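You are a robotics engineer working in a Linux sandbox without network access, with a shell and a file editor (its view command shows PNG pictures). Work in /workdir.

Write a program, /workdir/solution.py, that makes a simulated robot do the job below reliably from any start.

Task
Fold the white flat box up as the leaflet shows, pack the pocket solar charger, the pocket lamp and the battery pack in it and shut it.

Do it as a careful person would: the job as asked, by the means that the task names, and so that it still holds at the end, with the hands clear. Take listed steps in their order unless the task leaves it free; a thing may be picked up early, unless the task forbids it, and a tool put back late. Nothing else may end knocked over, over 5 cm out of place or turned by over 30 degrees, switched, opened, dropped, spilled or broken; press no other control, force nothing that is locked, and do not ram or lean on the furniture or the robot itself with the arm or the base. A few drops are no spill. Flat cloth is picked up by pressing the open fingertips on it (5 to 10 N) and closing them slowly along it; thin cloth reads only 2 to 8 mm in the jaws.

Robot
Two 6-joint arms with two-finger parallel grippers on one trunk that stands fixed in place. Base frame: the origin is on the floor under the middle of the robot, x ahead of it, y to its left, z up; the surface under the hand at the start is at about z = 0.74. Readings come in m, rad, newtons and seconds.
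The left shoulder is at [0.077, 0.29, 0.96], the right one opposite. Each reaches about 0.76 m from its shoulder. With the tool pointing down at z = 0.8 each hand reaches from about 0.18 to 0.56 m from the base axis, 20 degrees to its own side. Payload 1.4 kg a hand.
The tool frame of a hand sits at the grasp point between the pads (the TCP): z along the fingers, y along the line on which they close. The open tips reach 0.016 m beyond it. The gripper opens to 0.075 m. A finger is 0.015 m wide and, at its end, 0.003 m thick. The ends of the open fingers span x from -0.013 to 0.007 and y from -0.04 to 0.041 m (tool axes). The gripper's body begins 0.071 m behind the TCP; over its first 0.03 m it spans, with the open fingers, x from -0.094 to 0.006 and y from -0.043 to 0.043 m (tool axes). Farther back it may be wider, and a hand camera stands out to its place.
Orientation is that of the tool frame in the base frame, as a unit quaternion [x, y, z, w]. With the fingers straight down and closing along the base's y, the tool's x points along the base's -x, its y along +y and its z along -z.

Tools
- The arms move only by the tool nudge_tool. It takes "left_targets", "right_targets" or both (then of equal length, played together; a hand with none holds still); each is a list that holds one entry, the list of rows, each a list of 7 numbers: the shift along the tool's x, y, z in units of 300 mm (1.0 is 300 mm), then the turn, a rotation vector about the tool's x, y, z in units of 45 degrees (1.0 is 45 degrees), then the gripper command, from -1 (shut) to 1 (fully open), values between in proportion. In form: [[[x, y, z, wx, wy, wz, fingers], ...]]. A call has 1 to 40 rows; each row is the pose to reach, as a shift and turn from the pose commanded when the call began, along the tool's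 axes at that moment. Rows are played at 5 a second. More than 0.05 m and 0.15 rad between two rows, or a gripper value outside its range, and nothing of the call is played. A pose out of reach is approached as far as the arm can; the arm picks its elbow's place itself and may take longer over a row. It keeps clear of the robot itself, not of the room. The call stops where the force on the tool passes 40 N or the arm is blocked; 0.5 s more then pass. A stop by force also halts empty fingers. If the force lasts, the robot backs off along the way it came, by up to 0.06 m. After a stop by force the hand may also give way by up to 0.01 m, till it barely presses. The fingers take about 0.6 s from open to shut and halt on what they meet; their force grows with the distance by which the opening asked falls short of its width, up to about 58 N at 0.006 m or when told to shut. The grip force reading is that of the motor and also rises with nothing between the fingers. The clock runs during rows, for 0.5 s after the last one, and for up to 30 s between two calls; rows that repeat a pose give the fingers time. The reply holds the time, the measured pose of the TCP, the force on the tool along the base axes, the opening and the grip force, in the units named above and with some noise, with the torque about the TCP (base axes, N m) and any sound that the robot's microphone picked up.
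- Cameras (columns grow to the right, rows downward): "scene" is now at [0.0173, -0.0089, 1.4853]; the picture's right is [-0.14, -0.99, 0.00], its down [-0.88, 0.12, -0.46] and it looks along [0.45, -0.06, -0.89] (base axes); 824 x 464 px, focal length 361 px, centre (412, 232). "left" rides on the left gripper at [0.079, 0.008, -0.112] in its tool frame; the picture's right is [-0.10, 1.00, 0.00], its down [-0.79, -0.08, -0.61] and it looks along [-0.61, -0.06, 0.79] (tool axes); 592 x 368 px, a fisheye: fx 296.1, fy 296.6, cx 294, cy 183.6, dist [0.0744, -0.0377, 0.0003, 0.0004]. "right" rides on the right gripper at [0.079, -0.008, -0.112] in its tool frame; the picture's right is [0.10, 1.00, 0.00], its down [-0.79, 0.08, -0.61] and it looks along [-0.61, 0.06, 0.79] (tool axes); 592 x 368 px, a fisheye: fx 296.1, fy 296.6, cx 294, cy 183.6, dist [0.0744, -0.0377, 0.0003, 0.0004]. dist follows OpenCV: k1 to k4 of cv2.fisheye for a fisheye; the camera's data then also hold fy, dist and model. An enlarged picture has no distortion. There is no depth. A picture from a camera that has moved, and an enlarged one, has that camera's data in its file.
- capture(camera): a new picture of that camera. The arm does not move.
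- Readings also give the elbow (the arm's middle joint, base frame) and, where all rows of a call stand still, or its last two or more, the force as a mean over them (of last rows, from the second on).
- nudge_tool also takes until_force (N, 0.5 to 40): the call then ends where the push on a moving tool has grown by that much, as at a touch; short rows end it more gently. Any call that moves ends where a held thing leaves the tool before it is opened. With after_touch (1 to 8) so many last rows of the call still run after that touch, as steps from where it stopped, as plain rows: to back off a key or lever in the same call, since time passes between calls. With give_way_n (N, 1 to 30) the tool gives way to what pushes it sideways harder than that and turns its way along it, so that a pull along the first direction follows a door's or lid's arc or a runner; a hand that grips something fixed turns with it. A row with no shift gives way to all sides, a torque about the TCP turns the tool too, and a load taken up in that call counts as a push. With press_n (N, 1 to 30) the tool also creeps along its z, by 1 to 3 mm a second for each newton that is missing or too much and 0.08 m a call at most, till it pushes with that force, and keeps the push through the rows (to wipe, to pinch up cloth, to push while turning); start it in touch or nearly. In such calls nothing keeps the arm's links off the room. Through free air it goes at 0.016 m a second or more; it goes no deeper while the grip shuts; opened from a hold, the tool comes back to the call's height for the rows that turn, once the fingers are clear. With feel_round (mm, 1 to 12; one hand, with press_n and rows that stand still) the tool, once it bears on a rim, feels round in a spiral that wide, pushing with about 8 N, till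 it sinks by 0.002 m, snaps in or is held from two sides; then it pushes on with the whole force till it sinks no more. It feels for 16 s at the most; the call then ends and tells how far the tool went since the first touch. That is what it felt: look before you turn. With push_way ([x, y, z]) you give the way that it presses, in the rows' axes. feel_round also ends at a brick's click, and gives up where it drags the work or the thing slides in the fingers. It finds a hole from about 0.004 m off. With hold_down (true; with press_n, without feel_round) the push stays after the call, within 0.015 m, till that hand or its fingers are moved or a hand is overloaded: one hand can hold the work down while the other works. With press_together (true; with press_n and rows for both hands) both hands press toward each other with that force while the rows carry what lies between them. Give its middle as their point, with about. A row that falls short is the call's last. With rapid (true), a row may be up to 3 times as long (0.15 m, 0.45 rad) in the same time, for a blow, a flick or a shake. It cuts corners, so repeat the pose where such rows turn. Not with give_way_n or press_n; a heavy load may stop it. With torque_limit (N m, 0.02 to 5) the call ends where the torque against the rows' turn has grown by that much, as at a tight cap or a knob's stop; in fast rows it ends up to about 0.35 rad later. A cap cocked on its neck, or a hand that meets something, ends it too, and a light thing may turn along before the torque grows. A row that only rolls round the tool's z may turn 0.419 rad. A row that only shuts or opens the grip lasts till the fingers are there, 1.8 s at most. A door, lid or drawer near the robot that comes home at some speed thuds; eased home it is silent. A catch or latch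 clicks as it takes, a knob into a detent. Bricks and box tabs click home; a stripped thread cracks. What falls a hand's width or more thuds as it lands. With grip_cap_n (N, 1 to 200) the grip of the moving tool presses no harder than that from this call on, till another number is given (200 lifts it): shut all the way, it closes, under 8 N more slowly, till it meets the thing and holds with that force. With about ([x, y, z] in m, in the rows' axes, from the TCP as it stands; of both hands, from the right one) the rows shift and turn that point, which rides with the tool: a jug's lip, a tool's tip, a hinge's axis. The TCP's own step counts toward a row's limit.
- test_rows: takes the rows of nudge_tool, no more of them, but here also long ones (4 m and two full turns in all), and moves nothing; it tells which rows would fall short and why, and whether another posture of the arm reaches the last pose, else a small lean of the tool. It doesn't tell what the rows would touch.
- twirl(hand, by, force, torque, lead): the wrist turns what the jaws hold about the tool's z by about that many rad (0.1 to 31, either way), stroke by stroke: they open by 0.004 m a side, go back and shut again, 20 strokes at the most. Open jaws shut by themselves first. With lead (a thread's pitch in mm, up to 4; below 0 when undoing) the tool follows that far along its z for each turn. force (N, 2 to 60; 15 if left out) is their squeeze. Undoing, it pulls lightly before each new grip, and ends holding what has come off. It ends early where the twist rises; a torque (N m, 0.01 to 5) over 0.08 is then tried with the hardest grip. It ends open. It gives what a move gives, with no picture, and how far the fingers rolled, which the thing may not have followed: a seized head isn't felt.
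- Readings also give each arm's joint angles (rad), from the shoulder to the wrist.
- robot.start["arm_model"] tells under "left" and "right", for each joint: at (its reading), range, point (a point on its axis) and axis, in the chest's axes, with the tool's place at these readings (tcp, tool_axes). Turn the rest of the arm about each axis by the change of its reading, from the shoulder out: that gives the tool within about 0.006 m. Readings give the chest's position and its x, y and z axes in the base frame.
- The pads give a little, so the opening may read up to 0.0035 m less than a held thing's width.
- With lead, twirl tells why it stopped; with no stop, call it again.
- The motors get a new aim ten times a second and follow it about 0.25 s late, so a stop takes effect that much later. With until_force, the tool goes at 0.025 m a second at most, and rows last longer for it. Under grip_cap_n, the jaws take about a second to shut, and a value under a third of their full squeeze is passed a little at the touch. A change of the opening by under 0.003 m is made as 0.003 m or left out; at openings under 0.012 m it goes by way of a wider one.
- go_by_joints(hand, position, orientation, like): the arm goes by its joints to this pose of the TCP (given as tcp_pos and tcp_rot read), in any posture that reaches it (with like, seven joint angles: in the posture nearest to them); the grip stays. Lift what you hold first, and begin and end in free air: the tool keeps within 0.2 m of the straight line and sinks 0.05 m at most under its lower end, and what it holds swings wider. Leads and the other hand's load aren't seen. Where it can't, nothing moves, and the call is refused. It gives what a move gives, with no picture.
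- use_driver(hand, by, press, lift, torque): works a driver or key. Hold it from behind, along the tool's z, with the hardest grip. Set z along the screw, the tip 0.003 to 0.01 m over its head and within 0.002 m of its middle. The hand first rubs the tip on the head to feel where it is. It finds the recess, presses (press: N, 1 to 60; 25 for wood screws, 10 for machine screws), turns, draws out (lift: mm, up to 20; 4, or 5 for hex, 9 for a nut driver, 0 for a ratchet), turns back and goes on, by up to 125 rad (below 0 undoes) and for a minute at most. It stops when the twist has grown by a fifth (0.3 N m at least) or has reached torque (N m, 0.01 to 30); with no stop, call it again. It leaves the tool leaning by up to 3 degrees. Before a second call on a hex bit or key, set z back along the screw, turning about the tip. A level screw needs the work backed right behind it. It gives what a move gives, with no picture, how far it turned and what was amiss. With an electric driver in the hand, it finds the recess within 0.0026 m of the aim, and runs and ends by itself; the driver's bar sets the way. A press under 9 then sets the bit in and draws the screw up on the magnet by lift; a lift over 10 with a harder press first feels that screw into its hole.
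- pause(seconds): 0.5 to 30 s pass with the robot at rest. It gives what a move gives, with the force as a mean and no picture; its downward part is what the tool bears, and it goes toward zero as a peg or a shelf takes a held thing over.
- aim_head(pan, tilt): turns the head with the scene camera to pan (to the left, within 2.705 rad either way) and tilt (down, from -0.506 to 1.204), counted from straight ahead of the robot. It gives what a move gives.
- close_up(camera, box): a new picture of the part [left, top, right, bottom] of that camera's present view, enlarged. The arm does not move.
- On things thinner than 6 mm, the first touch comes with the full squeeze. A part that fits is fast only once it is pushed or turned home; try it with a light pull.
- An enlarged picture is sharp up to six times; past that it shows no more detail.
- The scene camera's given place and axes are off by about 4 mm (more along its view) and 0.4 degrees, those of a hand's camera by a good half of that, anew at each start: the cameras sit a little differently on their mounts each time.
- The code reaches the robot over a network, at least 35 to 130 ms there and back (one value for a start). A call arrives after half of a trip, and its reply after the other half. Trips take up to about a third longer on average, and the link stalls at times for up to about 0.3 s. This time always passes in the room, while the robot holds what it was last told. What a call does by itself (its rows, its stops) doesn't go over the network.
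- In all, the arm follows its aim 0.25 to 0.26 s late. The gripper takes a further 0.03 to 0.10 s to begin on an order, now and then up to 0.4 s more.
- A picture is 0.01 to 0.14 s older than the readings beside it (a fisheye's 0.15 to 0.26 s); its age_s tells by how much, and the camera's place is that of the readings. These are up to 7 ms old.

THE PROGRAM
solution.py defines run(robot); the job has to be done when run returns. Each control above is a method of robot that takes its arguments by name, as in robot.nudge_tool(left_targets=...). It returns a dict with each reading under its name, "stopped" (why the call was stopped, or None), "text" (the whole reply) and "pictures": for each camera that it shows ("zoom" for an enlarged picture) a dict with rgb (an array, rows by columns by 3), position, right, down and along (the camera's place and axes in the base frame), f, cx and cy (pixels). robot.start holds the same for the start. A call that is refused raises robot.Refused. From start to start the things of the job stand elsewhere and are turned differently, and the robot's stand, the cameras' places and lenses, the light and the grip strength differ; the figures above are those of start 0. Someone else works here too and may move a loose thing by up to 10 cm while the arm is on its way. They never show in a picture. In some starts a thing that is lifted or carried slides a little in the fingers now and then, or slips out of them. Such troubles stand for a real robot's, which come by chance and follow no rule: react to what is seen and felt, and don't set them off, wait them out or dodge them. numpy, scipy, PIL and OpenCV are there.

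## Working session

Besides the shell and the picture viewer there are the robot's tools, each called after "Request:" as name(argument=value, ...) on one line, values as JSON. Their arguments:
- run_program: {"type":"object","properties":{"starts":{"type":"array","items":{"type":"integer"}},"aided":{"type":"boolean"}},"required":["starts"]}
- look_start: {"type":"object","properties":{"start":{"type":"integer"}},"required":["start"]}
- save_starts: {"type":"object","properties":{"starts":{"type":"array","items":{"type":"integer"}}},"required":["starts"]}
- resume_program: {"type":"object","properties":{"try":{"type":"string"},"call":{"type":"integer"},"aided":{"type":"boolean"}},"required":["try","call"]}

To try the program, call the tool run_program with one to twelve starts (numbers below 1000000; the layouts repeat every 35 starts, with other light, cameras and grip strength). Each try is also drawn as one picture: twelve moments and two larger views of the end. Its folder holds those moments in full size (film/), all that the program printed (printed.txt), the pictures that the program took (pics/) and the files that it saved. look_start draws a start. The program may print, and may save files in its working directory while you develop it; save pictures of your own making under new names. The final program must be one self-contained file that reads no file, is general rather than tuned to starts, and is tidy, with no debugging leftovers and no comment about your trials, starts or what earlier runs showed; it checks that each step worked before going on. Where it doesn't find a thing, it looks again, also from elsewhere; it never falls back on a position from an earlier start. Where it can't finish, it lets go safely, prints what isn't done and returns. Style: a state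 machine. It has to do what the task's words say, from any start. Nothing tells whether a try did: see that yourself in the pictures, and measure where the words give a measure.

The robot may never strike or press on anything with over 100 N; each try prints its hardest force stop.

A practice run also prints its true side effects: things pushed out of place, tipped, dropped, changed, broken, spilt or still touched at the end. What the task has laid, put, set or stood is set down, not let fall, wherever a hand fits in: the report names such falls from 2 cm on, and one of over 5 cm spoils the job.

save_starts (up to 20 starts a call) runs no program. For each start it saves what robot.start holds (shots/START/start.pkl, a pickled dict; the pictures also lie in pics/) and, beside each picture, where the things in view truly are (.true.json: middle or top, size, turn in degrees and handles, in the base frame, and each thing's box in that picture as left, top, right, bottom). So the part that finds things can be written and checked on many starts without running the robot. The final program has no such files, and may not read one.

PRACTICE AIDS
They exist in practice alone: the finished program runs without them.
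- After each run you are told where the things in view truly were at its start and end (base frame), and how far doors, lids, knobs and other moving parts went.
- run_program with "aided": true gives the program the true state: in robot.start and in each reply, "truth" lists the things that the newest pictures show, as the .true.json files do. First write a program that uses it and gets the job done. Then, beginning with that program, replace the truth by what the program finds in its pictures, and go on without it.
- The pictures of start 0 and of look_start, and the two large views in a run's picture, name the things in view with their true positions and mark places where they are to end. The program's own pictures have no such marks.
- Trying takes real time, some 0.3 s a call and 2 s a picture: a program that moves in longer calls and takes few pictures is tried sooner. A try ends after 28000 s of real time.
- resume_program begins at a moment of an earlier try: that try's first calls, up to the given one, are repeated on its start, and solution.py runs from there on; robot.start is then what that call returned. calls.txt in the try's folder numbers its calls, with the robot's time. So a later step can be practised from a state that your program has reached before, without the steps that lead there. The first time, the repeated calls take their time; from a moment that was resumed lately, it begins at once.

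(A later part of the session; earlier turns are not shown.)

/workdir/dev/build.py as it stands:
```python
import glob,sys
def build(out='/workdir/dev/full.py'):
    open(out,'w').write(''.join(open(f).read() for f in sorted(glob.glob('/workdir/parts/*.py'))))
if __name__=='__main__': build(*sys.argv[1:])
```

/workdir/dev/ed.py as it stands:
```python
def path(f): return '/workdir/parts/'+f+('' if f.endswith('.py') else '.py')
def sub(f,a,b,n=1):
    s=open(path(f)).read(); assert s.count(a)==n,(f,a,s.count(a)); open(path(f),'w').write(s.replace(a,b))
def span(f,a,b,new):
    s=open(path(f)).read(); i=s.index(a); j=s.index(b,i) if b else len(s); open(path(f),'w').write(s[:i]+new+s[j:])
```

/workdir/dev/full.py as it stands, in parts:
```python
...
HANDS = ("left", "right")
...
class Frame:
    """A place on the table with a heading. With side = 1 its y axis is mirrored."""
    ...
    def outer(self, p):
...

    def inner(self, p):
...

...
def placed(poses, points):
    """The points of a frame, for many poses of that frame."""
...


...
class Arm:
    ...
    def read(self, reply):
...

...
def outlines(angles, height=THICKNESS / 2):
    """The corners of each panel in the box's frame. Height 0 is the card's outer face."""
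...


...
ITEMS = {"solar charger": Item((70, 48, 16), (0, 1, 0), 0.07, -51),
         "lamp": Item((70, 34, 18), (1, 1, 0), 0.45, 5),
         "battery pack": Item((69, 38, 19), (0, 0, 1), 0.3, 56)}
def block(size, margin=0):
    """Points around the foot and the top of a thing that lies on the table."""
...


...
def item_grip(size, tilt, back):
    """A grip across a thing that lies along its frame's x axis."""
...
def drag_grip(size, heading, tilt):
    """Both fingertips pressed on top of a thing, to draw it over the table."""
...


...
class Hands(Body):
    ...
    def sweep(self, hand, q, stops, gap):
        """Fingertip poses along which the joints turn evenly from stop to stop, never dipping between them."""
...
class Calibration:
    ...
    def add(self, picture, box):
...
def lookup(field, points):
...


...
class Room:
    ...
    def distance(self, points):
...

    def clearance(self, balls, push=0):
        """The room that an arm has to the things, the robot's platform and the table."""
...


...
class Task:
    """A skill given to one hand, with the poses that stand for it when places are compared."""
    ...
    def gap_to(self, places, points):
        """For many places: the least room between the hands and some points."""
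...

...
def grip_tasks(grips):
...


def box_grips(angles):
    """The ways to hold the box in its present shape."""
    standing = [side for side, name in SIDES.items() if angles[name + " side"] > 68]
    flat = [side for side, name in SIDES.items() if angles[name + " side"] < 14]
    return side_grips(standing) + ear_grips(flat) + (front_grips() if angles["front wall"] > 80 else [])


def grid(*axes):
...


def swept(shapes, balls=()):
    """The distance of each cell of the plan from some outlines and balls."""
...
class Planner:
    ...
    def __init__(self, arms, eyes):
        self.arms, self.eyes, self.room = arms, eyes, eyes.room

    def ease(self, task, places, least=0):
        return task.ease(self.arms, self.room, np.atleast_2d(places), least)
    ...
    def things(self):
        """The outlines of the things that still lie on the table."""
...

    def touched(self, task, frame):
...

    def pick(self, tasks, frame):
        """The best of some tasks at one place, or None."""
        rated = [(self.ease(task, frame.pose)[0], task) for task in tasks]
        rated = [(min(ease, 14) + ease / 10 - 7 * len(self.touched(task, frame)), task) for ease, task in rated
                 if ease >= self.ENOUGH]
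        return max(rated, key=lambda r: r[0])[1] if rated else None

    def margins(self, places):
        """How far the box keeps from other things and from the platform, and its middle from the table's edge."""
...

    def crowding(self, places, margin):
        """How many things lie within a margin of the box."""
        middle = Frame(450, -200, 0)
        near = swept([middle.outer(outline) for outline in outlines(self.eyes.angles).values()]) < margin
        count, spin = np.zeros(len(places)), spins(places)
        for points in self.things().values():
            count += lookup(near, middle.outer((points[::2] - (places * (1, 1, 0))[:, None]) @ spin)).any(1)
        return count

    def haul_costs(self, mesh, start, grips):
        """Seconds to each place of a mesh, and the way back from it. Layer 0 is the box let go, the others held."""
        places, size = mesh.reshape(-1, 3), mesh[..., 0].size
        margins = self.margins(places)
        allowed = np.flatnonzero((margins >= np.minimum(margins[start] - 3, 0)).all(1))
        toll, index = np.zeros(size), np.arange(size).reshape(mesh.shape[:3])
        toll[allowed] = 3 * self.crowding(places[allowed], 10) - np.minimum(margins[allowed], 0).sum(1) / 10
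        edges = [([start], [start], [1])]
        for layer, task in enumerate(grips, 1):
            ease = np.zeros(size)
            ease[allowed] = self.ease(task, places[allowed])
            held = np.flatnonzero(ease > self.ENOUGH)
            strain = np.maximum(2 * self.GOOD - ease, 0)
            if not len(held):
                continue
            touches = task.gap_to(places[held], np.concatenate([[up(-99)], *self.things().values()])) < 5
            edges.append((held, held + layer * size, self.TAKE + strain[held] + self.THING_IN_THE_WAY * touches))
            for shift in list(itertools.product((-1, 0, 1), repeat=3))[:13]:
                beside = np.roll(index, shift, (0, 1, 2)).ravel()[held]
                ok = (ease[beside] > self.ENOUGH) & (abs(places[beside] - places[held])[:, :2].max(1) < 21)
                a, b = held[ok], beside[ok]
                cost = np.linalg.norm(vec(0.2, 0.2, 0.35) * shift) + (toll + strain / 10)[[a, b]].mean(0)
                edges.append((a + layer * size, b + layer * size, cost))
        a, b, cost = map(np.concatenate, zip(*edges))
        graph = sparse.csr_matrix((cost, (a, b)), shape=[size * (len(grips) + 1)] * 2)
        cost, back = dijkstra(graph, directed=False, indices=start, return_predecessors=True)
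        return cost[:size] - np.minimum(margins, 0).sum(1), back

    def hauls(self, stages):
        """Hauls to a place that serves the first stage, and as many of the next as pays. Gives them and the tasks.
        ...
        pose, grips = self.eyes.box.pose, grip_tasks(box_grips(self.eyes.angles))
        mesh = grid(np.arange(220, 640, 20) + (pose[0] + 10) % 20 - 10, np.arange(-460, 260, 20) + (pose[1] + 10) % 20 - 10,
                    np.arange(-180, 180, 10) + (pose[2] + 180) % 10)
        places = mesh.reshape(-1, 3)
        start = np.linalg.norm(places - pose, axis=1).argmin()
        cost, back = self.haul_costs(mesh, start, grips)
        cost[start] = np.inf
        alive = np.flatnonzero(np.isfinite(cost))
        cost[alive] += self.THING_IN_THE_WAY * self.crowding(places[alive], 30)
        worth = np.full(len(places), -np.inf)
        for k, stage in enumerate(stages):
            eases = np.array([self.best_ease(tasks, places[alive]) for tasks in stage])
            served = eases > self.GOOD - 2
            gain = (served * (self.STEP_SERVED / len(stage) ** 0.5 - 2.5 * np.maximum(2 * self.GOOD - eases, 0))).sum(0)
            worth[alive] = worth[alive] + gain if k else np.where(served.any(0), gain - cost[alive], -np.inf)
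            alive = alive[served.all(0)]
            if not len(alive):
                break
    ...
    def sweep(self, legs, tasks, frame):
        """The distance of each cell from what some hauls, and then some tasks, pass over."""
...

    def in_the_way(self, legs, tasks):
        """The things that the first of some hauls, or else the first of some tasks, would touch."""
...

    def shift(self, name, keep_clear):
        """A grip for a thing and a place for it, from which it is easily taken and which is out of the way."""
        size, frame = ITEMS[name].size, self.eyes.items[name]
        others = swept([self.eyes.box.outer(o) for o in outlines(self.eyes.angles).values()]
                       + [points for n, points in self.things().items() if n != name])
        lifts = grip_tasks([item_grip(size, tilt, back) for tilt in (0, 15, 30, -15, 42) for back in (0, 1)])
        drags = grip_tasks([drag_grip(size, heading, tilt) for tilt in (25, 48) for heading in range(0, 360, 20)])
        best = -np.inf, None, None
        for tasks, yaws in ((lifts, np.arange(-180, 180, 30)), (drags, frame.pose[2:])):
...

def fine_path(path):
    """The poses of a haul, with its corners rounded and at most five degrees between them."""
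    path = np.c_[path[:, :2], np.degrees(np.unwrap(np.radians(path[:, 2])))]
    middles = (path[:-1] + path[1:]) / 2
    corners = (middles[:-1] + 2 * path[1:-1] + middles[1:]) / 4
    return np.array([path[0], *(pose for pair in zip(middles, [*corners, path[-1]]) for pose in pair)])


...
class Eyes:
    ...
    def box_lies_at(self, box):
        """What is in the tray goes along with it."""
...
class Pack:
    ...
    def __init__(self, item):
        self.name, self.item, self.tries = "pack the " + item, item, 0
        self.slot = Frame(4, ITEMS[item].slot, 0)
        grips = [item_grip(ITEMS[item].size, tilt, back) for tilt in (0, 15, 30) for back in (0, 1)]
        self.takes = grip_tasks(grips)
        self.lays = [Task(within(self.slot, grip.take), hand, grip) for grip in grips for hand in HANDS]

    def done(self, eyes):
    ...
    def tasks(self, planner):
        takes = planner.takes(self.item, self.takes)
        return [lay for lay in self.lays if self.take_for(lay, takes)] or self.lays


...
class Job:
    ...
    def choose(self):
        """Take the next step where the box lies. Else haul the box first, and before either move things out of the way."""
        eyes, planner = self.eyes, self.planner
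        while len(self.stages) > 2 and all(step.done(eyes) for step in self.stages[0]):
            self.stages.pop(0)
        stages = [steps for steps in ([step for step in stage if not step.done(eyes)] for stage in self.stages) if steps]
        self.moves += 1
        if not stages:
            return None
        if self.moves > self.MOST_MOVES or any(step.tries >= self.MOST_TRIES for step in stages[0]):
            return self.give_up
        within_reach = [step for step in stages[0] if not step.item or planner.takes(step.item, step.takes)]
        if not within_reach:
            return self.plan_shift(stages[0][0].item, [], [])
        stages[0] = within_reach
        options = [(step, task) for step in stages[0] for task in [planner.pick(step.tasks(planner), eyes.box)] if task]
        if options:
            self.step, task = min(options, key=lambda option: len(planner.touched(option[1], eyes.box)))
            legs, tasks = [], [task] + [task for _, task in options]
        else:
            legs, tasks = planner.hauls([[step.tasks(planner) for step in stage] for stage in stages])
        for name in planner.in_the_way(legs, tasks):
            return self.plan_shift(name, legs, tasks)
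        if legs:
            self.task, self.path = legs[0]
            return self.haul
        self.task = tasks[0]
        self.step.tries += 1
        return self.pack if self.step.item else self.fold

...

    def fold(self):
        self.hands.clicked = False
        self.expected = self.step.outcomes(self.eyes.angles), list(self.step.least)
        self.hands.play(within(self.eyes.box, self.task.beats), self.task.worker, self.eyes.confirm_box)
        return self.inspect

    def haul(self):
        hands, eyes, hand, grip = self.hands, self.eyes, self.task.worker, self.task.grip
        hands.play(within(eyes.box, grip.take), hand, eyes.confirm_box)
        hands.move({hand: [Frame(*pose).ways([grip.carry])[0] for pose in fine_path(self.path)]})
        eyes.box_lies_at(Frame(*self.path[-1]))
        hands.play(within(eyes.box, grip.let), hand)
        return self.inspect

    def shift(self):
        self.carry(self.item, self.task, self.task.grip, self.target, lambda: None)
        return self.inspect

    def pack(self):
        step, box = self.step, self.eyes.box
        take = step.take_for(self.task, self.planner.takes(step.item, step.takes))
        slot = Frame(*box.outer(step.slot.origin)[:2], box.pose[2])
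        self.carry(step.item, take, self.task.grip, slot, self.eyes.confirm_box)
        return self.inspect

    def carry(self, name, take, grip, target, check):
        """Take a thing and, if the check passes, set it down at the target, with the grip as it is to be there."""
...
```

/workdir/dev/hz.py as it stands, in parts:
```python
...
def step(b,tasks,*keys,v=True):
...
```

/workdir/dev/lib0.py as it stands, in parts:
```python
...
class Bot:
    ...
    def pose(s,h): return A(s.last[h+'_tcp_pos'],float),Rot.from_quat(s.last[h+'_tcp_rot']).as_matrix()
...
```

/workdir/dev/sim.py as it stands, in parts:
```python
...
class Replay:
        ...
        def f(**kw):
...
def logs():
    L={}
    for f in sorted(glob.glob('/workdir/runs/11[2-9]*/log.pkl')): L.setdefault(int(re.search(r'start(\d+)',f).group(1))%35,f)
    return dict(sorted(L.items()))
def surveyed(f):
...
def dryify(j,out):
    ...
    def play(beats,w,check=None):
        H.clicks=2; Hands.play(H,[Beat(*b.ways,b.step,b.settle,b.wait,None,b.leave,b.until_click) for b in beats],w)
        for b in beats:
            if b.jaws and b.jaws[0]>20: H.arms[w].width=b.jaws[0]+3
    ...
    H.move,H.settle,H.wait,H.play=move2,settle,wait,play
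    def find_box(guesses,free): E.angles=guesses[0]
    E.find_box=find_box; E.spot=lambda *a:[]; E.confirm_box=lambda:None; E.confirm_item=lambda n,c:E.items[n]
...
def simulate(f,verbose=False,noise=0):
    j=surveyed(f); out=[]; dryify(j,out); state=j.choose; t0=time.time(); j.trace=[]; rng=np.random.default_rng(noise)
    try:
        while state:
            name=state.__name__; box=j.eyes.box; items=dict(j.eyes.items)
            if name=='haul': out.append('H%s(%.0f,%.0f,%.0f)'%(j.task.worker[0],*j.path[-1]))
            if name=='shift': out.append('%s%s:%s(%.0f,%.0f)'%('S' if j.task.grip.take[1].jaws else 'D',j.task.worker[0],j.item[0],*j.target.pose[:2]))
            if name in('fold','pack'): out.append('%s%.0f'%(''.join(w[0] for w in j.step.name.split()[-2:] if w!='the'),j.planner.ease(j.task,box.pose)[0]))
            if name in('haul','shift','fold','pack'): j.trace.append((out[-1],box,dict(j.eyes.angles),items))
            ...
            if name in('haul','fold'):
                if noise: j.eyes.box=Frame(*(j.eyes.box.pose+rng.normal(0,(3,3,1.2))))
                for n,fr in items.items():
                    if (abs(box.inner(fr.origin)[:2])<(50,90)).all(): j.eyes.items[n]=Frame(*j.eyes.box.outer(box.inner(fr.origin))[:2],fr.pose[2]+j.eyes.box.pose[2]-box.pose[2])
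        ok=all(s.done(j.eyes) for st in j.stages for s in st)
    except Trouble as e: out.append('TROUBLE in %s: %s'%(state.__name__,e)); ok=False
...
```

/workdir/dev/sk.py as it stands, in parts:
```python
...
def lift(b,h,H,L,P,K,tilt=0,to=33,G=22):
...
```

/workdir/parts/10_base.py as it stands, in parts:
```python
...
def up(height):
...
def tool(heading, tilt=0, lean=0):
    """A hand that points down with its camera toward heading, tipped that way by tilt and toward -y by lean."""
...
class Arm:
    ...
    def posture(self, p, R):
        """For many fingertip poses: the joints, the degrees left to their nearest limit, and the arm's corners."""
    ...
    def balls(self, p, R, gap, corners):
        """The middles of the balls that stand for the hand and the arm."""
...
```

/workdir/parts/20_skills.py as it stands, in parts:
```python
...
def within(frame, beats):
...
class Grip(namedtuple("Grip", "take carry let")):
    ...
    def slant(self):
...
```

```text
truly, parts that move: white flat box back wall turns from 90 (shut) to 0 (open) degrees: -0 at the start, -0 to -0 on the way, -0 at the end; white flat box right back ear turns from 90 (shut) to 0 (open) degrees: 0 at the start, 0 to 0 on the way, 0 at the end; white flat box right side turns from 90 (shut) to 0 (open) degrees: 0 at the start, 0 to 0 on the way, 0 at the end; white flat box lid turns from 90 (shut) to 0 (open) degrees: -0 at the start, -0 to -0 on the way, -0 at the end; white flat box right lid wing turns from 90 (shut) to 0 (open) degrees: 0 at the start, 0 to 0 on the way, 0 at the end; white flat box front wall turns from 90 (shut) to 0 (open) degrees: -0 at the start, -0 to -0 on the way, -0 at the end; white flat box lid flap turns from 90 (shut) to 0 (open) degrees: 0 at the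 start, 0 to 0 on the way, 0 at the end; white flat box right front ear turns from 90 (shut) to 0 (open) degrees: -0 at the start, -0 to -0 on the way, -0 at the end
[ 4.   0.5 -0.5] [ 3.1  0.6 -0.6] [ 2.3  0.2 -0. ] [ 3.4 -0.7  0. ] 7

start 116: the program ran to its end; ended at 17 s after 13 calls; force stops 0; side effects: none; picture: runs/125_start116/film.png
truly, at the start (base frame, m): white flat box middle [0.45, -0.14, 0.741], turned -107.0 degrees; pocket solar charger middle [0.302, 0.071, 0.748], turned 0.0 degrees; white flat box inside top [0.451, -0.14, 0.743], turned -107.0 degrees; pocket lamp middle [0.407, 0.087, 0.749], turned -65.0 degrees; battery pack middle [0.617, 0.022, 0.749], turned -21.0 degrees; white flat box left front ear middle [0.406, -0.002, 0.741], turned to -0.0 degrees (shut 90.0, open 0.0); white flat box inner wall middle [0.325, -0.102, 0.741], turned to -0.0 degrees (shut 90.0, open 0.0); white flat box wall top middle [0.349, -0.109, 0.741], turned to -0.0 degrees (shut 90.0, open 0.0); white flat box front wall middle [0.374, -0.117, 0.741], turned to -0.0 degrees (shut 90.0, open 0.0); white flat box right front ear middle [0.337, -0.23, 0.741], turned to -0.0 degrees (shut 90.0, open 0.0); white flat box left side middle [0.484, -0.026, 0.741], turned to 0.0 degrees (shut 90.0, open 0.0); white flat box right side middle [0.415, -0.254, 0.741], turned to 0.0 degrees (shut 90.0, open 0.0); white flat box back wall middle [0.526, -0.163, 0.741], turned to -0.0 degrees (shut 90.0, open 0.0); white flat box right back ear middle [0.49, -0.277, 0.741], turned to 0.0 degrees (shut 90.0, open 0.0); white flat box left back ear middle [0.56, -0.049, 0.741], turned to 0.0 degrees (shut 90.0, open 0.0); white flat box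 lid middle [0.596, -0.184, 0.741], turned to -0.0 degrees (shut 90.0, open 0.0)
truly, at the end (base frame, m): white flat box middle [0.45, -0.14, 0.741], turned -107.0 degrees; pocket solar charger middle [0.302, 0.071, 0.748], turned 0.0 degrees; white flat box inside top [0.451, -0.14, 0.743], turned -107.0 degrees; pocket lamp middle [0.407, 0.087, 0.749], turned -65.0 degrees; battery pack middle [0.617, 0.022, 0.749], turned -21.0 degrees; white flat box right front ear middle [0.337, -0.23, 0.741], turned to -0.0 degrees (shut 90.0, open 0.0); white flat box right side middle [0.415, -0.254, 0.741], turned to 0.0 degrees (shut 90.0, open 0.0); box leaflet middle [0.573, -0.567, 0.873], turned -77.0 degrees; white flat box right back ear middle [0.49, -0.277, 0.741], turned to 0.0 degrees (shut 90.0, open 0.0); white flat box right lid wing middle [0.567, -0.289, 0.741], turned to 0.0 degrees (shut 90.0, open 0.0); red plug middle [0.277, -0.832, 0.746], turned 0.0 degrees; white flat box wall top middle [0.349, -0.109, 0.741], turned to -0.0 degrees (shut 90.0, open 0.0); white flat box front wall middle [0.374, -0.117, 0.741], turned to -0.0 degrees (shut 90.0, open 0.0); white flat box inner wall middle [0.325, -0.102, 0.741], turned to -0.0 degrees (shut 90.0, open 0.0)
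truly, parts that move: white flat box left front ear turns from 90 (shut) to 0 (open) degrees: -0 at the start, -0 to -0 on the way, -0 at the end; white flat box inner wall turns from 90 (shut) to 0 (open) degrees: -0 at the start, -0 to -0 on the way, -0 at the end; white flat box wall top turns from 90 (shut) to 0 (open) degrees: -0 at the start, -0 to -0 on the way, -0 at the end; white flat box front wall turns from 90 (shut) to 0 (open) degrees: -0 at the start, -0 to -0 on the way, -0 at the end; white flat box right front ear turns from 90 (shut) to 0 (open) degrees: -0 at the start, -0 to -0 on the way, -0 at the end; white flat box left side turns from 90 (shut) to 0 (open) degrees: 0 at the start, 0 to 0 on the way, 0 at the end; white flat box right side turns from 90 (shut) to 0 (open) degrees: 0 at the start, 0 to 0 on the way, 0 at the end; white flat box back wall turns from 90 (shut) to 0 (open) degrees: -0 at the start, -0 to -0 on the way, -0 at the end
[-5.   7.5  0. ] [-4.   8.  -0.6] [-3.6  6.7  1.1] [-3.3  7.2 -2. ] 8

start 117: the program ran to its end; ended at 18 s after 13 calls; force stops 0; side effects: none; picture: runs/125_start117/film.png
truly, at the start (base frame, m): white flat box middle [0.457, -0.005, 0.741], turned 171.0 degrees; pocket solar charger middle [0.279, 0.152, 0.748], turned 134.0 degrees; white flat box inside top [0.457, -0.007, 0.743], turned 171.0 degrees; pocket lamp middle [0.417, 0.199, 0.749], turned -160.0 degrees; battery pack middle [0.616, 0.133, 0.749], turned 63.0 degrees; white flat box right back ear middle [0.327, -0.064, 0.741], turned to 0.0 degrees (shut 90.0, open 0.0); white flat box right lid wing middle [0.326, -0.142, 0.741], turned to 0.0 degrees (shut 90.0, open 0.0); white flat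 box right side middle [0.34, 0.014, 0.741], turned to 0.0 degrees (shut 90.0, open 0.0); white flat box back wall middle [0.445, -0.083, 0.741], turned to -0.0 degrees (shut 90.0, open 0.0); white flat box lid middle [0.433, -0.156, 0.741], turned to -0.0 degrees (shut 90.0, open 0.0); white flat box right front ear middle [0.353, 0.094, 0.741], turned to -0.0 degrees (shut 90.0, open 0.0); white flat box lid flap middle [0.422, -0.225, 0.741], turned to 0.0 degrees (shut 90.0, open 0.0); white flat box front wall middle [0.47, 0.073, 0.741], turned to -0.0 degrees (shut 90.0, open 0.0); white flat box inner wall middle [0.478, 0.124, 0.741], turned to -0.0 degrees (shut 90.0, open 0.0); white flat box wall top middle [0.474, 0.099, 0.741], turned to -0.0 degrees (shut 90.0, open 0.0); white flat box left lid wing middle [0.539, -0.176, 0.741], turned to 0.0 degrees (shut 90.0, open 0.0)
truly, at the end (base frame, m): white flat box middle [0.457, -0.005, 0.741], turned 171.0 degrees; pocket solar charger middle [0.279, 0.152, 0.748], turned 134.0 degrees; white flat box inside top [0.457, -0.007, 0.743], turned 171.0 degrees; pocket lamp middle [0.417, 0.199, 0.749], turned -160.0 degrees; battery pack middle [0.616, 0.133, 0.749], turned 63.0 degrees; white flat box lid flap middle [0.422, -0.225, 0.741], turned to 0.0 degrees (shut 90.0, open 0.0); red plug middle [0.277, -0.732, 0.746], turned 0.0 degrees; box leaflet middle [0.6, -0.49, 0.873], turned -88.0 degrees; white flat box right lid wing middle [0.326, -0.142, 0.741], turned to 0.0 degrees (shut 90.0, open 0.0); white flat box lid middle [0.433, -0.156, 0.741], turned to -0.0 degrees (shut 90.0, open 0.0); white flat box right back ear middle [0.327, -0.064, 0.741], turned to 0.0 degrees (shut 90.0, open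 0.0); white flat box left lid wing middle [0.539, -0.176, 0.741], turned to 0.0 degrees (shut 90.0, open 0.0); white flat box right front ear middle [0.353, 0.094, 0.741], turned to -0.0 degrees (shut 90.0, open 0.0)
truly, parts that move: white flat box right back ear turns from 90 (shut) to 0 (open) degrees: 0 at the start, 0 to 0 on the way, 0 at the end; white flat box right lid wing turns from 90 (shut) to 0 (open) degrees: 0 at the start, 0 to 0 on the way, 0 at the end; white flat box right side turns from 90 (shut) to 0 (open) degrees: 0 at the start, 0 to 0 on the way, 0 at the end; white flat box back wall turns from 90 (shut) to 0 (open) degrees: -0 at the start, -0 to -0 on the way, -0 at the end; white flat box lid turns from 90 (shut) to 0 (open) degrees: -0 at the start, -0 to -0 on the way, -0 at the end; white flat box right front ear turns from 90 (shut) to 0 (open) degrees: -0 at the start, -0 to -0 on the way, -0 at the end; white flat box lid flap turns from 90 (shut) to 0 (open) degrees: 0 at the start, 0 to 0 on the way, 0 at the end; white flat box front wall turns from 90 (shut) to 0 (open) degrees: -0 at the start, -0 to -0 on the way, -0 at the end
[-3.5 -7.  -0.3] [-3.8 -7.5  0.7] [-4.  -8.4 -0.7] [-4.  -8.3 -0.9] 8
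```

```bash
cd /workdir/dev; sed -i "s#glob.glob('/workdir/runs/11\[2-9\]\*/log.pkl')#glob.glob('/workdir/runs/112*/log.pkl')+glob.glob('/workdir/runs/12[5-9]*/log.pkl')#" sim.py
python3 - <<'EOF'
s=open('/workdir/dev/sim.py').read()
s=s.replace("H.clicks=2;","H.clicked=True;")
s=s.replace("def find_box(guesses,free): E.angles=guesses[0]","def find_box(guesses,free): E.angles=guesses[0]")
s=s.replace("""                if noise: j.eyes.box=Frame(*(j.eyes.box.pose+rng.normal(0,(3,3,1.2))))
                for n,fr in items.items():
                    if (abs(box.inner(fr.origin)[:2])<(50,90)).all(): j.eyes.items[n]=Frame(*j.eyes.box.outer(box.inner(fr.origin))[:2],fr.pose[2]+j.eyes.box.pose[2]-box.pose[2])
""","""                if noise: j.eyes.box_lies_at(Frame(*(j.eyes.box.pose+rng.normal(0,(3,3,1.2)))))
""")
open('/workdir/dev/sim.py','w').write(s)
EOF
OMP_NUM_THREADS=1 timeout 570 python3 sim.py 2 3 4 5 6 7 8 9 10 11 12
```

```text
2 ok 713s cpu24 Hr(352,-94,10) rs6 Sr:s(280,-420) Hl(392,-34,-30) ls12 re12 Sl:b(620,200) Hl(452,-94,60) le14 li7 lw10 f14 Hr(352,-94,110) rw14 sc20 l20 bp20 Hr(372,-54,80) l10 !roomr-12
3 ok 733s cpu25 Hr(370,-226,11) rs16 Sr:l(440,-560) Hr(370,-166,-79) Hr(430,-106,-159) ls11 re11 Sr:s(360,-440) Hr(430,-26,121) le17 li7 rw12 Hr(410,-126,71) lw11 f20 sc20 l20 Dr:b(480,-480) bp20 l15
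4 FAIL 506s cpu25 Hr(454,-233,-151) ls11 Hr(434,-233,149) rs6 Hr(394,-213,-51) re5 Sr:l(360,-500) Hr(494,-53,69) le7 li7 lw12 f18 Sr:s(400,-440) TROUBLE in choose: the battery pack cannot be moved
5 ok 744s cpu21 Hl(401,-77,-5) rs9 Sr:l(440,-440) Hl(421,-37,-25) ls17 re7 Sl:b(620,200) Hr(441,-57,65) le11 li7 f20 Sl:s(300,-280) lw16 Hl(381,123,-65) rw10 sc20 l9 bp20 l9
6 ok 714s cpu21 Hr(435,-39,-170) ls9 Hl(455,-59,-180) rs7 Hr(435,-59,-150) re13 Sr:s(280,-420) Hr(375,-119,110) !roomr-3 le6 li7 rw7 Hr(375,-99,50) lw19 Sl:b(260,180) f15 sc20 l10 bp20 l7
7 ok 662s cpu19 Hr(454,-88,177) rs10 ls17 Hr(434,-88,-153) re16 Hr(394,-168,117) le8 li7 rw16 Hr(394,-148,67) lw14 Sl:l(300,-280) f20 sc20 l20 bp18 l16
8 ok 710s cpu29 Hr(396,-52,-6) rs13 ls10 Hr(416,-112,24) le14 Hl(416,-32,-26) re9 Sl:s(440,200) Sl:b(640,200) Hr(416,-112,64) li7 lw19 f20 Hr(396,48,-66) rw10 sc20 l20 bp20 l16
9 ok 717s cpu22 Sr:s(460,-560) Hr(478,-168,158) rs10 ls9 Hr(438,-148,138) le10 Sr:l(560,-420) Hr(418,12,-62) re14 li7 rw12 f20 Hr(398,-48,58) lw13 sc20 l20 Dl:b(600,-100) bp20 l17
10 ok 719s cpu21 Hr(445,-158,-179) ls9 Sr:s(280,-420) Hl(425,-138,141) rs20 le10 Hr(365,-118,-79) re5 li7 f18 Hr(325,-38,-39) rw13 lw11 sc19 l20 Sl:b(260,-300) bp20 Hr(385,-38,-69) l11
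11 FAIL 1270s cpu29 rs10 Sr:s(280,-420) Sr:l(360,-460) Hr(425,-92,-37) ls11 re10 Dl:b(680,80) Hr(405,-72,63) le10 li7 lw12 f20 Hr(405,48,-57) rw16 sc20 l13 Dl:b(680,80) Dl:b(680,80) Dl:b(680,80) Dl:b(680,80) Dl:b(680,80) Dl:b(680,80) Dl:b(680,80) Dl:b(680,80) Dl:b(680,80) Dl:b(680,80) Dl:b(680,80) Dl:b(680,80) Dl:b(680,80) Dl:b(680,80) Dl:b(680,80) Dl:b(680,80) Dl:b(680,80) Dl:b(680,80) Dl:b(680,80) Dl:b(680,80) Dl:b(680,80) Dl:b(680,80) Dl:b(680,80) Dl:b(680,80) Dl:b(680,80) Dl:b(680,80) Dl:b(680,80) Dl:b(680,80) Dl:b(680,80) Dl:b(680,80) Dl:b(680,80) Dl:b(680,80) Dl:b(680,80) Dl:b(680,80) Dl:b(680,80) Dl:b(680,80) Dl:b(680,80) Dl:b(680,80) Dl:b(680,80)
12 ok 664s cpu22 Hr(474,-112,161) rs11 ls10 Hr(434,-112,131) le15 Hr(454,-32,-69) re10 li7 rw10 Hr(354,-112,51) lw12 f20 l13 bp20 Hr(394,8,61) sc13 l15
```

View /workdir/pics/plan4.png

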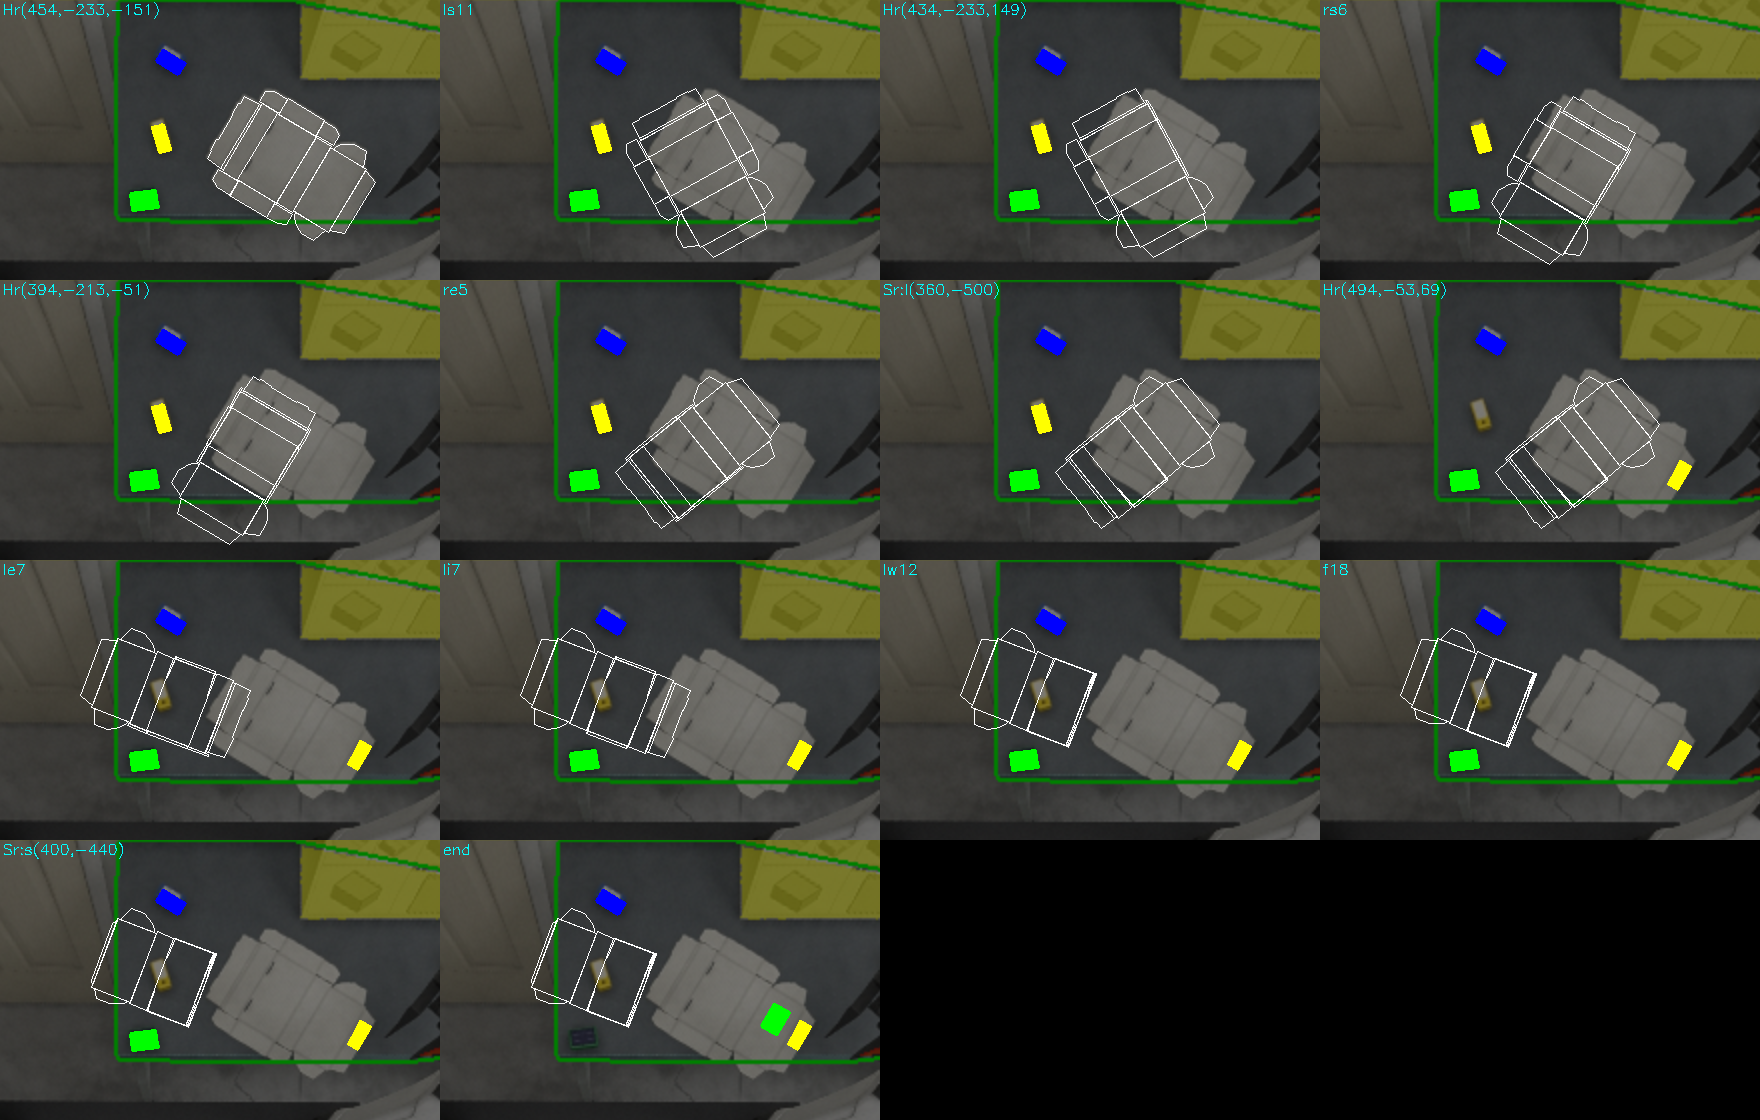

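```bash
cd /workdir/dev; cat > /tmp/e2.py <<'EOF'
from ed import *
sub('30_plan','''        self.arms, self.eyes, self.room = arms, eyes, eyes.room
''','''        self.arms, self.eyes, self.room = arms, eyes, eyes.room
        self.stuck = set()
''')
sub('30_plan','''        rated = [(self.ease(task, frame.pose)[0], task) for task in tasks]
        rated = [(min(ease, 14) + ease / 10 - 7 * len(self.touched(task, frame)), task) for ease, task in rated
                 if ease >= self.ENOUGH]
''','''        rated = [(ease, self.touched(task, frame), task) for task in tasks for ease in self.ease(task, frame.pose)
                 if ease >= self.ENOUGH]
        rated = [(min(ease, 14) + ease / 10 - 7 * len(names), task) for ease, names, task in rated
                 if self.stuck.isdisjoint(names)]
''')
sub('30_plan','''    def crowding(self, places, margin):
        """How many things lie within a margin of the box."""''','''    def crowding(self, places, margin, names=ITEMS):
        """How many of some things lie within a margin of the box."""''')
sub('30_plan','''        for points in self.things().values():
            count += lookup''','''        for points in [points for name, points in self.things().items() if name in names]:
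            count += lookup''')
sub('30_plan','''        toll[allowed] = 3 * self.crowding(places[allowed], 10) - np.minimum(margins[allowed], 0).sum(1) / 10
''','''        toll[allowed] = (3 * self.crowding(places[allowed], 10) + 40 * self.crowding(places[allowed], 10, self.stuck)
                         - np.minimum(margins[allowed], 0).sum(1) / 10)
''')
sub('30_plan','''        cost[alive] += self.THING_IN_THE_WAY * self.crowding(places[alive], 30)
''','''        for margin, names in ((30, ITEMS), (30, self.stuck), (70, self.stuck), (110, self.stuck), (150, self.stuck)):
            cost[alive] += self.THING_IN_THE_WAY * self.crowding(places[alive], margin, names)
''')
span('30_plan','    def shift(self, name, keep_clear):','\n\ndef fine_path','''    def far_things(self):
        """The things that lie where neither hand could lift them."""
        return [name for name in self.things()
                if all(self.ease(task, self.eyes.items[name].pose)[0] < self.ENOUGH + 1 for task in lifts(name))]

    def free_places(self, name, yaws, dragged):
        """Places on the table and in view where a thing can lie clear of all else, and be dragged to if need be."""
        outline, pose = block(ITEMS[name].size), self.eyes.items[name].pose
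        others = swept([self.eyes.box.outer(o) for o in outlines(self.eyes.angles).values()]
                       + [points for n, points in self.things().items() if n != name])
        places = grid(np.arange(220, 700, 20), np.arange(-640, 340, 20), yaws).reshape(-1, 3)
        points = placed(places, outline)
        free = np.min([lookup(self.room.inside, points) - 26, lookup(self.room.in_view, points) - 12,
                       self.room.distance(points) - 25, lookup(others, points) - 24], 0).min(1) > 0
        for share in np.linspace(0.2, 1, 9) if dragged else ():
            points = placed(pose + share * (places - pose), outline)
            free &= np.minimum(lookup(others, points), self.room.distance(points)).min(1) > 8
        return places[free & (np.linalg.norm((places - pose)[:, :2], axis=1) > 25)]

    def handiness(self, name, places):
        """For many places: the ease with which a thing would be lifted there."""
        handy, clutter = np.zeros(len(places)), self.clutter(name)
        for task in lifts(name):
            ease = self.ease(task, places) - task.grip.slant() / 10
            better = np.flatnonzero(ease > np.minimum(handy, 8) + 0.5)
            better = better[task.gap_to(places[better], clutter) > 6] if len(better) else better
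            handy[better] = ease[better]
        return handy

    def shift(self, name, keep_clear):
        """A grip for a thing and a handy place for it out of the way, or None. What cannot be lifted is dragged."""
        pose, clutter = self.eyes.items[name].pose, self.clutter(name)
        for tasks, dragged in ((lifts(name, (0, 15, 30, -15, 42)), False), (drags(name), True)):
            takes = self.takes(name, tasks)
            places = self.free_places(name, pose[2:] if dragged else np.arange(-180, 180, 30), dragged)
            if not takes or not len(places):
                continue
            clear, handy = lookup(keep_clear, placed(places, block(ITEMS[name].size))).min(1), self.handiness(name, places)
            worth = np.minimum(clear, 60) + 5 * np.minimum(handy, 8) - np.linalg.norm((places - pose)[:, :2], axis=1) / 20
            if not dragged:
                worth += np.minimum(np.linalg.norm(places[:, :2] - (420, -40), axis=1), 400) / 5
            usable = (handy > 2) & ((clear > 16) | (dragged and name in self.far_things()))
            ratings = []
            for ease, task in takes:
                ease = np.minimum(self.ease(task, places), ease)
                possible = usable & (ease > self.ENOUGH) & (task.gap_to(places, clutter) > 3)
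                ratings.append(np.where(possible, worth + 3 * np.minimum(ease, 8) - task.grip.slant() / 3, -np.inf))
            if np.isfinite(np.max(ratings)):
                take, place = np.unravel_index(np.argmax(ratings), np.shape(ratings))
                return takes[take][1], Frame(*places[place])
        self.stuck.add(name)
''')
sub('30_plan','''def box_grips(angles):''','''@functools.lru_cache(None)
def lifts(name, tilts=(0, 15, 30)):
    return grip_tasks([item_grip(ITEMS[name].size, tilt, back) for tilt in tilts for back in (0, 1)])


@functools.lru_cache(None)
def drags(name):
    return grip_tasks([drag_grip(ITEMS[name].size, heading, tilt) for tilt in (25, 48) for heading in range(0, 360, 20)])


def box_grips(angles):''')
sub('50_job','''        grips = [item_grip(ITEMS[item].size, tilt, back) for tilt in (0, 15, 30) for back in (0, 1)]
        self.takes = grip_tasks(grips)
        self.lays = [Task(within(self.slot, grip.take), hand, grip) for grip in grips for hand in HANDS]
''','''        self.lays = [Task(within(self.slot, lift.grip.take), lift.worker, lift.grip) for lift in lifts(item)]
''')
sub('50_job','planner.takes(self.item, self.takes)','planner.takes(self.item, lifts(self.item))')
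sub('50_job','self.planner.takes(step.item, step.takes))','self.planner.takes(step.item, lifts(step.item)))')
span('50_job','        within_reach = [step','    def fold(self):','''        doable = [step for step in stages[0] if not step.item or planner.takes(step.item, lifts(step.item))]
        for name in planner.far_things() + ([] if doable else [step.item for step in stages[0]]):
            if self.plan_shift(name, [], []):
                return self.shift
        options = [(step, task) for step in doable for task in [planner.pick(step.tasks(planner), eyes.box)] if task]
        if options:
            self.step, task = min(options, key=lambda option: len(planner.touched(option[1], eyes.box)))
            legs, tasks = [], [task] + [task for _, task in options]
        else:
            stages[0] = doable or stages[0]
            legs, tasks = planner.hauls([[step.tasks(planner) for step in stage] for stage in stages])
        for name in planner.in_the_way(legs, tasks):
            if name not in planner.stuck:
                return self.shift if self.plan_shift(name, legs, tasks) else self.choose
        if legs:
            self.task, self.path = legs[0]
            return self.haul
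        self.task = tasks[0]
        self.step.tries += 1
        return self.pack if self.step.item else self.fold

    def plan_shift(self, name, legs, tasks):
        planner = self.planner
        found = name not in planner.stuck and planner.shift(name, planner.sweep(legs, tasks, self.eyes.box))
        if found:
            self.item, (self.task, self.target) = name, found
        return found

''')
sub('50_job','''        hands.play(within(eyes.box, grip.let), hand)
        return self.inspect
''','''        hands.play(within(eyes.box, grip.let), hand)
        self.planner.stuck.clear()
        return self.inspect
''')
sub('50_job','''self.target, lambda: None)
''','''self.target, lambda: None)
        self.planner.stuck.clear()
''')
EOF
PYTHONPATH=/workdir/dev python3 /tmp/e2.py; cd ..; python3 dev/build.py; cd dev; OMP_NUM_THREADS=1 timeout 570 python3 sim.py | cut -c1-330
```

```text
0 ok 734s cpu20 Sr:b(460,-440) rs16 Hr(496,-78,-73) Sr:l(280,-420) Hl(416,-58,-133) ls12 re17 Sr:s(360,-440) Hr(416,2,127) le17 li7 rw20 Hr(436,2,67) lw11 f20 sc20 l20 bp20 l20
1 ok 776s cpu22 Sl:b(620,200) Sr:s(300,-420) Hl(420,-28,-17) rs10 ls18 Hl(420,-8,-27) re10 Sl:l(320,200) Hl(420,-48,63) le12 li7 f20 Sl:l(300,100) lw13 Hr(460,-128,123) rw11 !roomr-4 !roomr-6 sc14 l20 bp13 Hr(380,-8,73) !roomr-4 l11 !roomr-6
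2 ok 678s cpu20 Sl:s(260,180) Hl(472,-54,160) rs20 ls8 Hr(452,-74,130) le16 Hr(412,-34,-110) re8 li7 f7 Hr(332,6,-40) rw16 lw10 sc20 l20 bp20 Hr(372,6,-80) l11
3 ok 749s cpu24 Dl:b(560,80) Hr(370,-226,11) rs16 Sr:l(440,-560) Hr(370,-166,-79) Hr(430,-126,-159) ls10 re8 Sr:s(360,-440) Hr(430,-26,121) le17 li7 rw12 Hr(390,-186,61) lw16 Sl:b(340,100) f20 sc20 l20 bp20 l6
4 FAIL 1187s cpu179 Hr(414,-233,-141) ls5 Hr(434,-213,-41) rs4 Hr(394,-213,-51) re5 Sr:s(440,-560) Sr:l(560,-500) Hr(414,-133,119) le11 li7 rw15 Hr(394,-13,69) lw5 f20 sc20 l20 Hr(414,-13,79) Hr(414,-33,79) Hr(414,-13,79) Hr(414,-33,79) Hr(414,-13,79) Hr(414,-33,79) Hr(414,-13,79) Hr(414,-33,79) Hr(414,-13,79) Hr(414,-33,79) Hr(
5 ok 755s cpu23 Hl(401,-77,-5) rs9 Sr:l(440,-440) Hl(421,-37,-25) ls17 re7 Sl:b(620,200) Hr(441,-57,65) le11 li7 f20 Sl:s(300,80) lw16 Hl(321,-97,-25) rw15 sc17 l14 bp16 Hr(381,-37,-75) l13
6 ok 714s cpu20 Hr(435,-39,-170) ls9 Hl(455,-59,-180) rs7 Hr(435,-59,-150) re13 Sr:s(280,-420) Hr(375,-119,110) !roomr-3 le6 li7 rw7 Hr(375,-99,50) lw19 Sl:b(260,180) f15 sc20 l10 bp20 l7
7 ok 662s cpu18 Hr(454,-88,177) rs10 ls17 Hr(434,-88,-153) re16 Hr(394,-168,117) le8 li7 rw16 Hr(394,-148,67) lw14 Sl:l(300,-280) f20 sc20 l20 bp18 l16
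8 ok 710s cpu26 Hr(396,-52,-6) rs13 ls10 Hr(416,-112,24) le14 Hl(416,-32,-26) re9 Sl:s(440,200) Sl:b(640,200) Hr(416,-112,64) li7 lw19 f20 Hr(396,48,-66) rw10 sc20 l20 bp20 l16
9 ok 740s cpu20 Sr:l(560,-560) Dl:b(540,40) Sr:s(460,-560) Hr(478,-168,158) rs10 ls9 Hr(438,-148,138) le10 Sr:b(560,-420) Hr(418,12,-62) re14 li7 rw12 f20 Hr(398,-48,58) lw13 sc20 l20 bp20 l17
10 ok 702s cpu21 Sl:b(600,100) Hr(445,-158,-179) ls9 Hl(545,-138,161) rs6 Hr(465,-98,-149) re13 Sr:s(300,-500) Hr(365,-178,111) le4 li7 rw11 Hr(365,-198,61) lw14 f19 sc20 l20 bp11 l2
11 ok 736s cpu21 Dl:b(500,80) rs10 Sr:s(300,-480) Sr:l(360,-440) Hr(405,-112,-37) Sr:b(260,-380) ls7 re10 Hr(405,-72,63) le10 li7 lw12 f20 Hr(365,-52,33) rw10 sc20 l20 bp20 Hr(385,-52,53) l11
12 ok 664s cpu25 Hr(474,-112,161) rs11 ls10 Hr(434,-112,131) le15 Hr(454,-32,-69) re10 li7 rw10 Hr(354,-112,51) lw12 f20 l13 bp20 Hr(394,8,61) sc13 l15
```

```bash
cd /workdir/dev; cat > /tmp/t.py <<'EOF'
from sim import *
j=surveyed(logs()[4]); P=j.planner; n='battery pack'; f=j.eyes.items[n]; print(f.pose)
for t in drags(n):
    e=P.ease(t,f.pose,-20)[0]
    if e>-4: print('%s tilt %d head %.0f ease %.1f'%(t.worker,t.grip.slant(),np.degrees(np.arctan2(*(f.axes@t.grip.carry.R[:,2])[1::-1])),e),end='; ')
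pl=P.free_places(n,f.pose[2:],True); h=P.handiness(n,pl); print(); print([(int(p[0]),int(p[1]),int(x)) for p,x in zip(pl,h) if p[0]<660 and -200<p[1]<100])
for x in range(500,700,20):
    print(x,[int(max(P.ease(t,(x,y,f.pose[2]),-20)[0] for t in lifts(n,(0,15,30,42)))) for y in range(-200,100,20)])
EOF
PYTHONPATH=. python3 /tmp/t.py
```

```text
Traceback (most recent call last):
  File "/tmp/t.py", line 1, in <module>
    from sim import *
  File "/workdir/dev/sim.py", line 2, in <module>
    from hz import *
  File "/workdir/dev/hz.py", line 3, in <module>
    from full import *
  File "/workdir/dev/full.py", line 13, in <module>
    import cv2
ModuleNotFoundError: No module named 'cv2'
```

```bash
cd /workdir/dev; echo $PYTHONPATH; cp /tmp/t.py t0.py; python3 t0.py
```

```text
[693.3 -28.9  58.8]

[(540, -80, 17), (560, -100, 14), (560, -80, 12), (560, -60, 11), (580, -100, 9), (580, -80, 7), (580, -60, 5), (580, -40, 2), (600, -120, 4), (600, -100, 2), (600, -80, 0), (600, -60, 0), (600, -40, 0), (600, -20, 0), (600, 0, 0), (600, 20, 0), (600, 40, 0), (620, -140, 0), (620, -120, 0), (620, -100, 0), (620, -80, 0), (620, -60, 0), (620, -40, 0), (620, -20, 0), (620, 0, 0), (620, 20, 0), (620, 40, 0), (640, -140, 0), (640, -120, 0), (640, -100, 0), (640, -80, 0), (640, -60, 0), (640, -40, 0), (640, -20, 0), (640, 0, 0), (640, 20, 0), (640, 40, 0)]
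500 [20, 20, 20, 20, 20, 20, 20, 20, 20, 20, 20, 20, 20, 20, 20]
520 [20, 20, 20, 20, 20, 20, 20, 20, 20, 20, 20, 20, 20, 20, 18]
540 [20, 20, 20, 20, 20, 20, 20, 20, 20, 20, 20, 20, 19, 16, 14]
560 [20, 20, 20, 20, 20, 20, 20, 20, 20, 20, 19, 17, 14, 12, 9]
580 [20, 20, 20, 20, 20, 20, 20, 19, 18, 16, 14, 12, 9, 6, 2]
600 [18, 19, 18, 18, 18, 17, 16, 15, 13, 11, 9, 6, 3, -2, -10]
620 [14, 14, 14, 13, 12, 12, 10, 9, 7, 5, 1, -3, -10, -10, -10]
640 [8, 8, 7, 7, 6, 5, 3, 1, -1, -10, -10, -10, -10, -10, -10]
660 [-1, -1, -1, -2, -4, -10, -10, -10, -10, -10, -10, -10, -10, -10, -10]
680 [-10, -10, -10, -10, -10, -10, -10, -10, -10, -10, -10, -10, -10, -10, -10]
```

```bash
cd /workdir/dev; cat > t0.py <<'EOF'
from sim import *
j=surveyed(logs()[4]); P=j.planner; n='battery pack'; f=j.eyes.items[n]; print(f.pose)
for hand in HANDS:
  a=j.hands.arms[hand]; d=np.degrees(np.arctan2(*(f.origin-a.points[0])[1::-1])); print(hand,a.points[0],d,np.degrees(a.limits).T)
  for hd,sg in ((d+180,1),(d,-1),(d+90,0)):
    for tilt in (30,48,60,70,80):
        R=tool(hd,sg*tilt) if sg else tool(hd,0,tilt); p=f.origin+up(20)
        q,m,c=a.posture(p,R); b=a.balls(p,R,10,c); print('  ',round(hd-d),tilt,np.degrees(q).round(),'%.0f %.0f'%(m,j.eyes.room.clearance(b)))
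EOF
python3 t0.py; grep -n "def tool" -A6 ../parts/10_base.py
```

```text
[693.3 -28.9  58.8]
left [ 59.9 300.1 179.1] -27.446086645006723 [[-148.  -88.    2.  -88.    2. -118.]
 [ 173.  118.  175.   88.  178.  118.]]
   180 30 [27. 86. 14. 50. 90.  0.] -10 107
   180 48 [27. 90. 14. 29. 90.  0.] -10 56
   180 60 [27. 78. 47. -5. 90.  0.] 7 -11
   180 70 [ 27.  76.  61. -27.  90.   0.] 14 -67
   180 80 [ 27.  78.  66. -45.  90.   0.] 16 -120
   0 30 [ 27.  90.  14.  46.  90. 180.] -62 35
   0 48 [  27.   76.   58.   -2.   90. -180.] -62 -32
   0 60 [ 27.  78.  66. -24.  90. 180.] -62 -78
   0 70 [ 27.  84.  66. -40.  90. 180.] -62 -115
   0 80 [ 27.  93.  59. -51.  90. 180.] -62 -150
   90 30 [ 37.  89.  14.  96. 114. -77.] -10 43
   90 48 [ 39.  93.  14. 108. 125. -67.] -20 -21
   90 60 [ 40.  96.  14. 118. 132. -59.] -30 -65
   90 70 [ 40.  99.  14. 127. 136. -50.] -39 -101
   90 80 [ 40. 102.  14. 139. 139. -39.] -51 -136
right [  59.9 -299.9  179.1] 23.16832192795763 [[-148.  -88.    2.  -88.    2. -118.]
 [ 173.  118.  175.   88.  178.  118.]]
   180 30 [23. 86. 14. 51. 90.  0.] -10 107
   180 48 [23. 79. 34. 18. 90.  0.] 0 56
   180 60 [ 23.  70.  63. -13.  90.   0.] 14 -11
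   180 70 [ 23.  70.  73. -33.  90.   0.] 20 -67
   180 80 [ 23.  74.  77. -51.  90.   0.] 22 -120
   0 30 [  23.   77.   40.   33.   90. -180.] -62 35
   0 48 [ 23.  70.  71.  -9.  90. 180.] -62 -32
   0 60 [ 23.  74.  77. -31.  90. 180.] -62 -78
   0 70 [  23.   80.   77.  -46.   90. -180.] -62 -115
   0 80 [  23.   88.   70.  -59.   90. -180.] -62 -150
   90 30 [13. 89. 14. 70. 61. 81.] -10 41
   90 48 [ 9. 93. 14. 63. 43. 81.] -10 -24
   90 60 [ 8. 97. 14. 56. 31. 83.] -10 -68
   90 70 [  8. 100.  14.  47.  21.  88.] -10 -105
   90 80 [  7. 104.  14.  26.  12. 104.] -10 -139
79:def tool(heading, tilt=0, lean=0):
80-    """A hand that points down with its camera toward heading, tipped that way by tilt and toward -y by lean."""
81-    return rx(lean) @ rz(heading) @ ry(tilt) @ rx(180)
82-
83-
84-Way = namedtuple("Way", "p R gap force", defaults=(None, None, None, (0, 0, 0)))
85-Way.__doc__ = "Fingertip place, hand orientation, opening and push. None keeps the former value."
```

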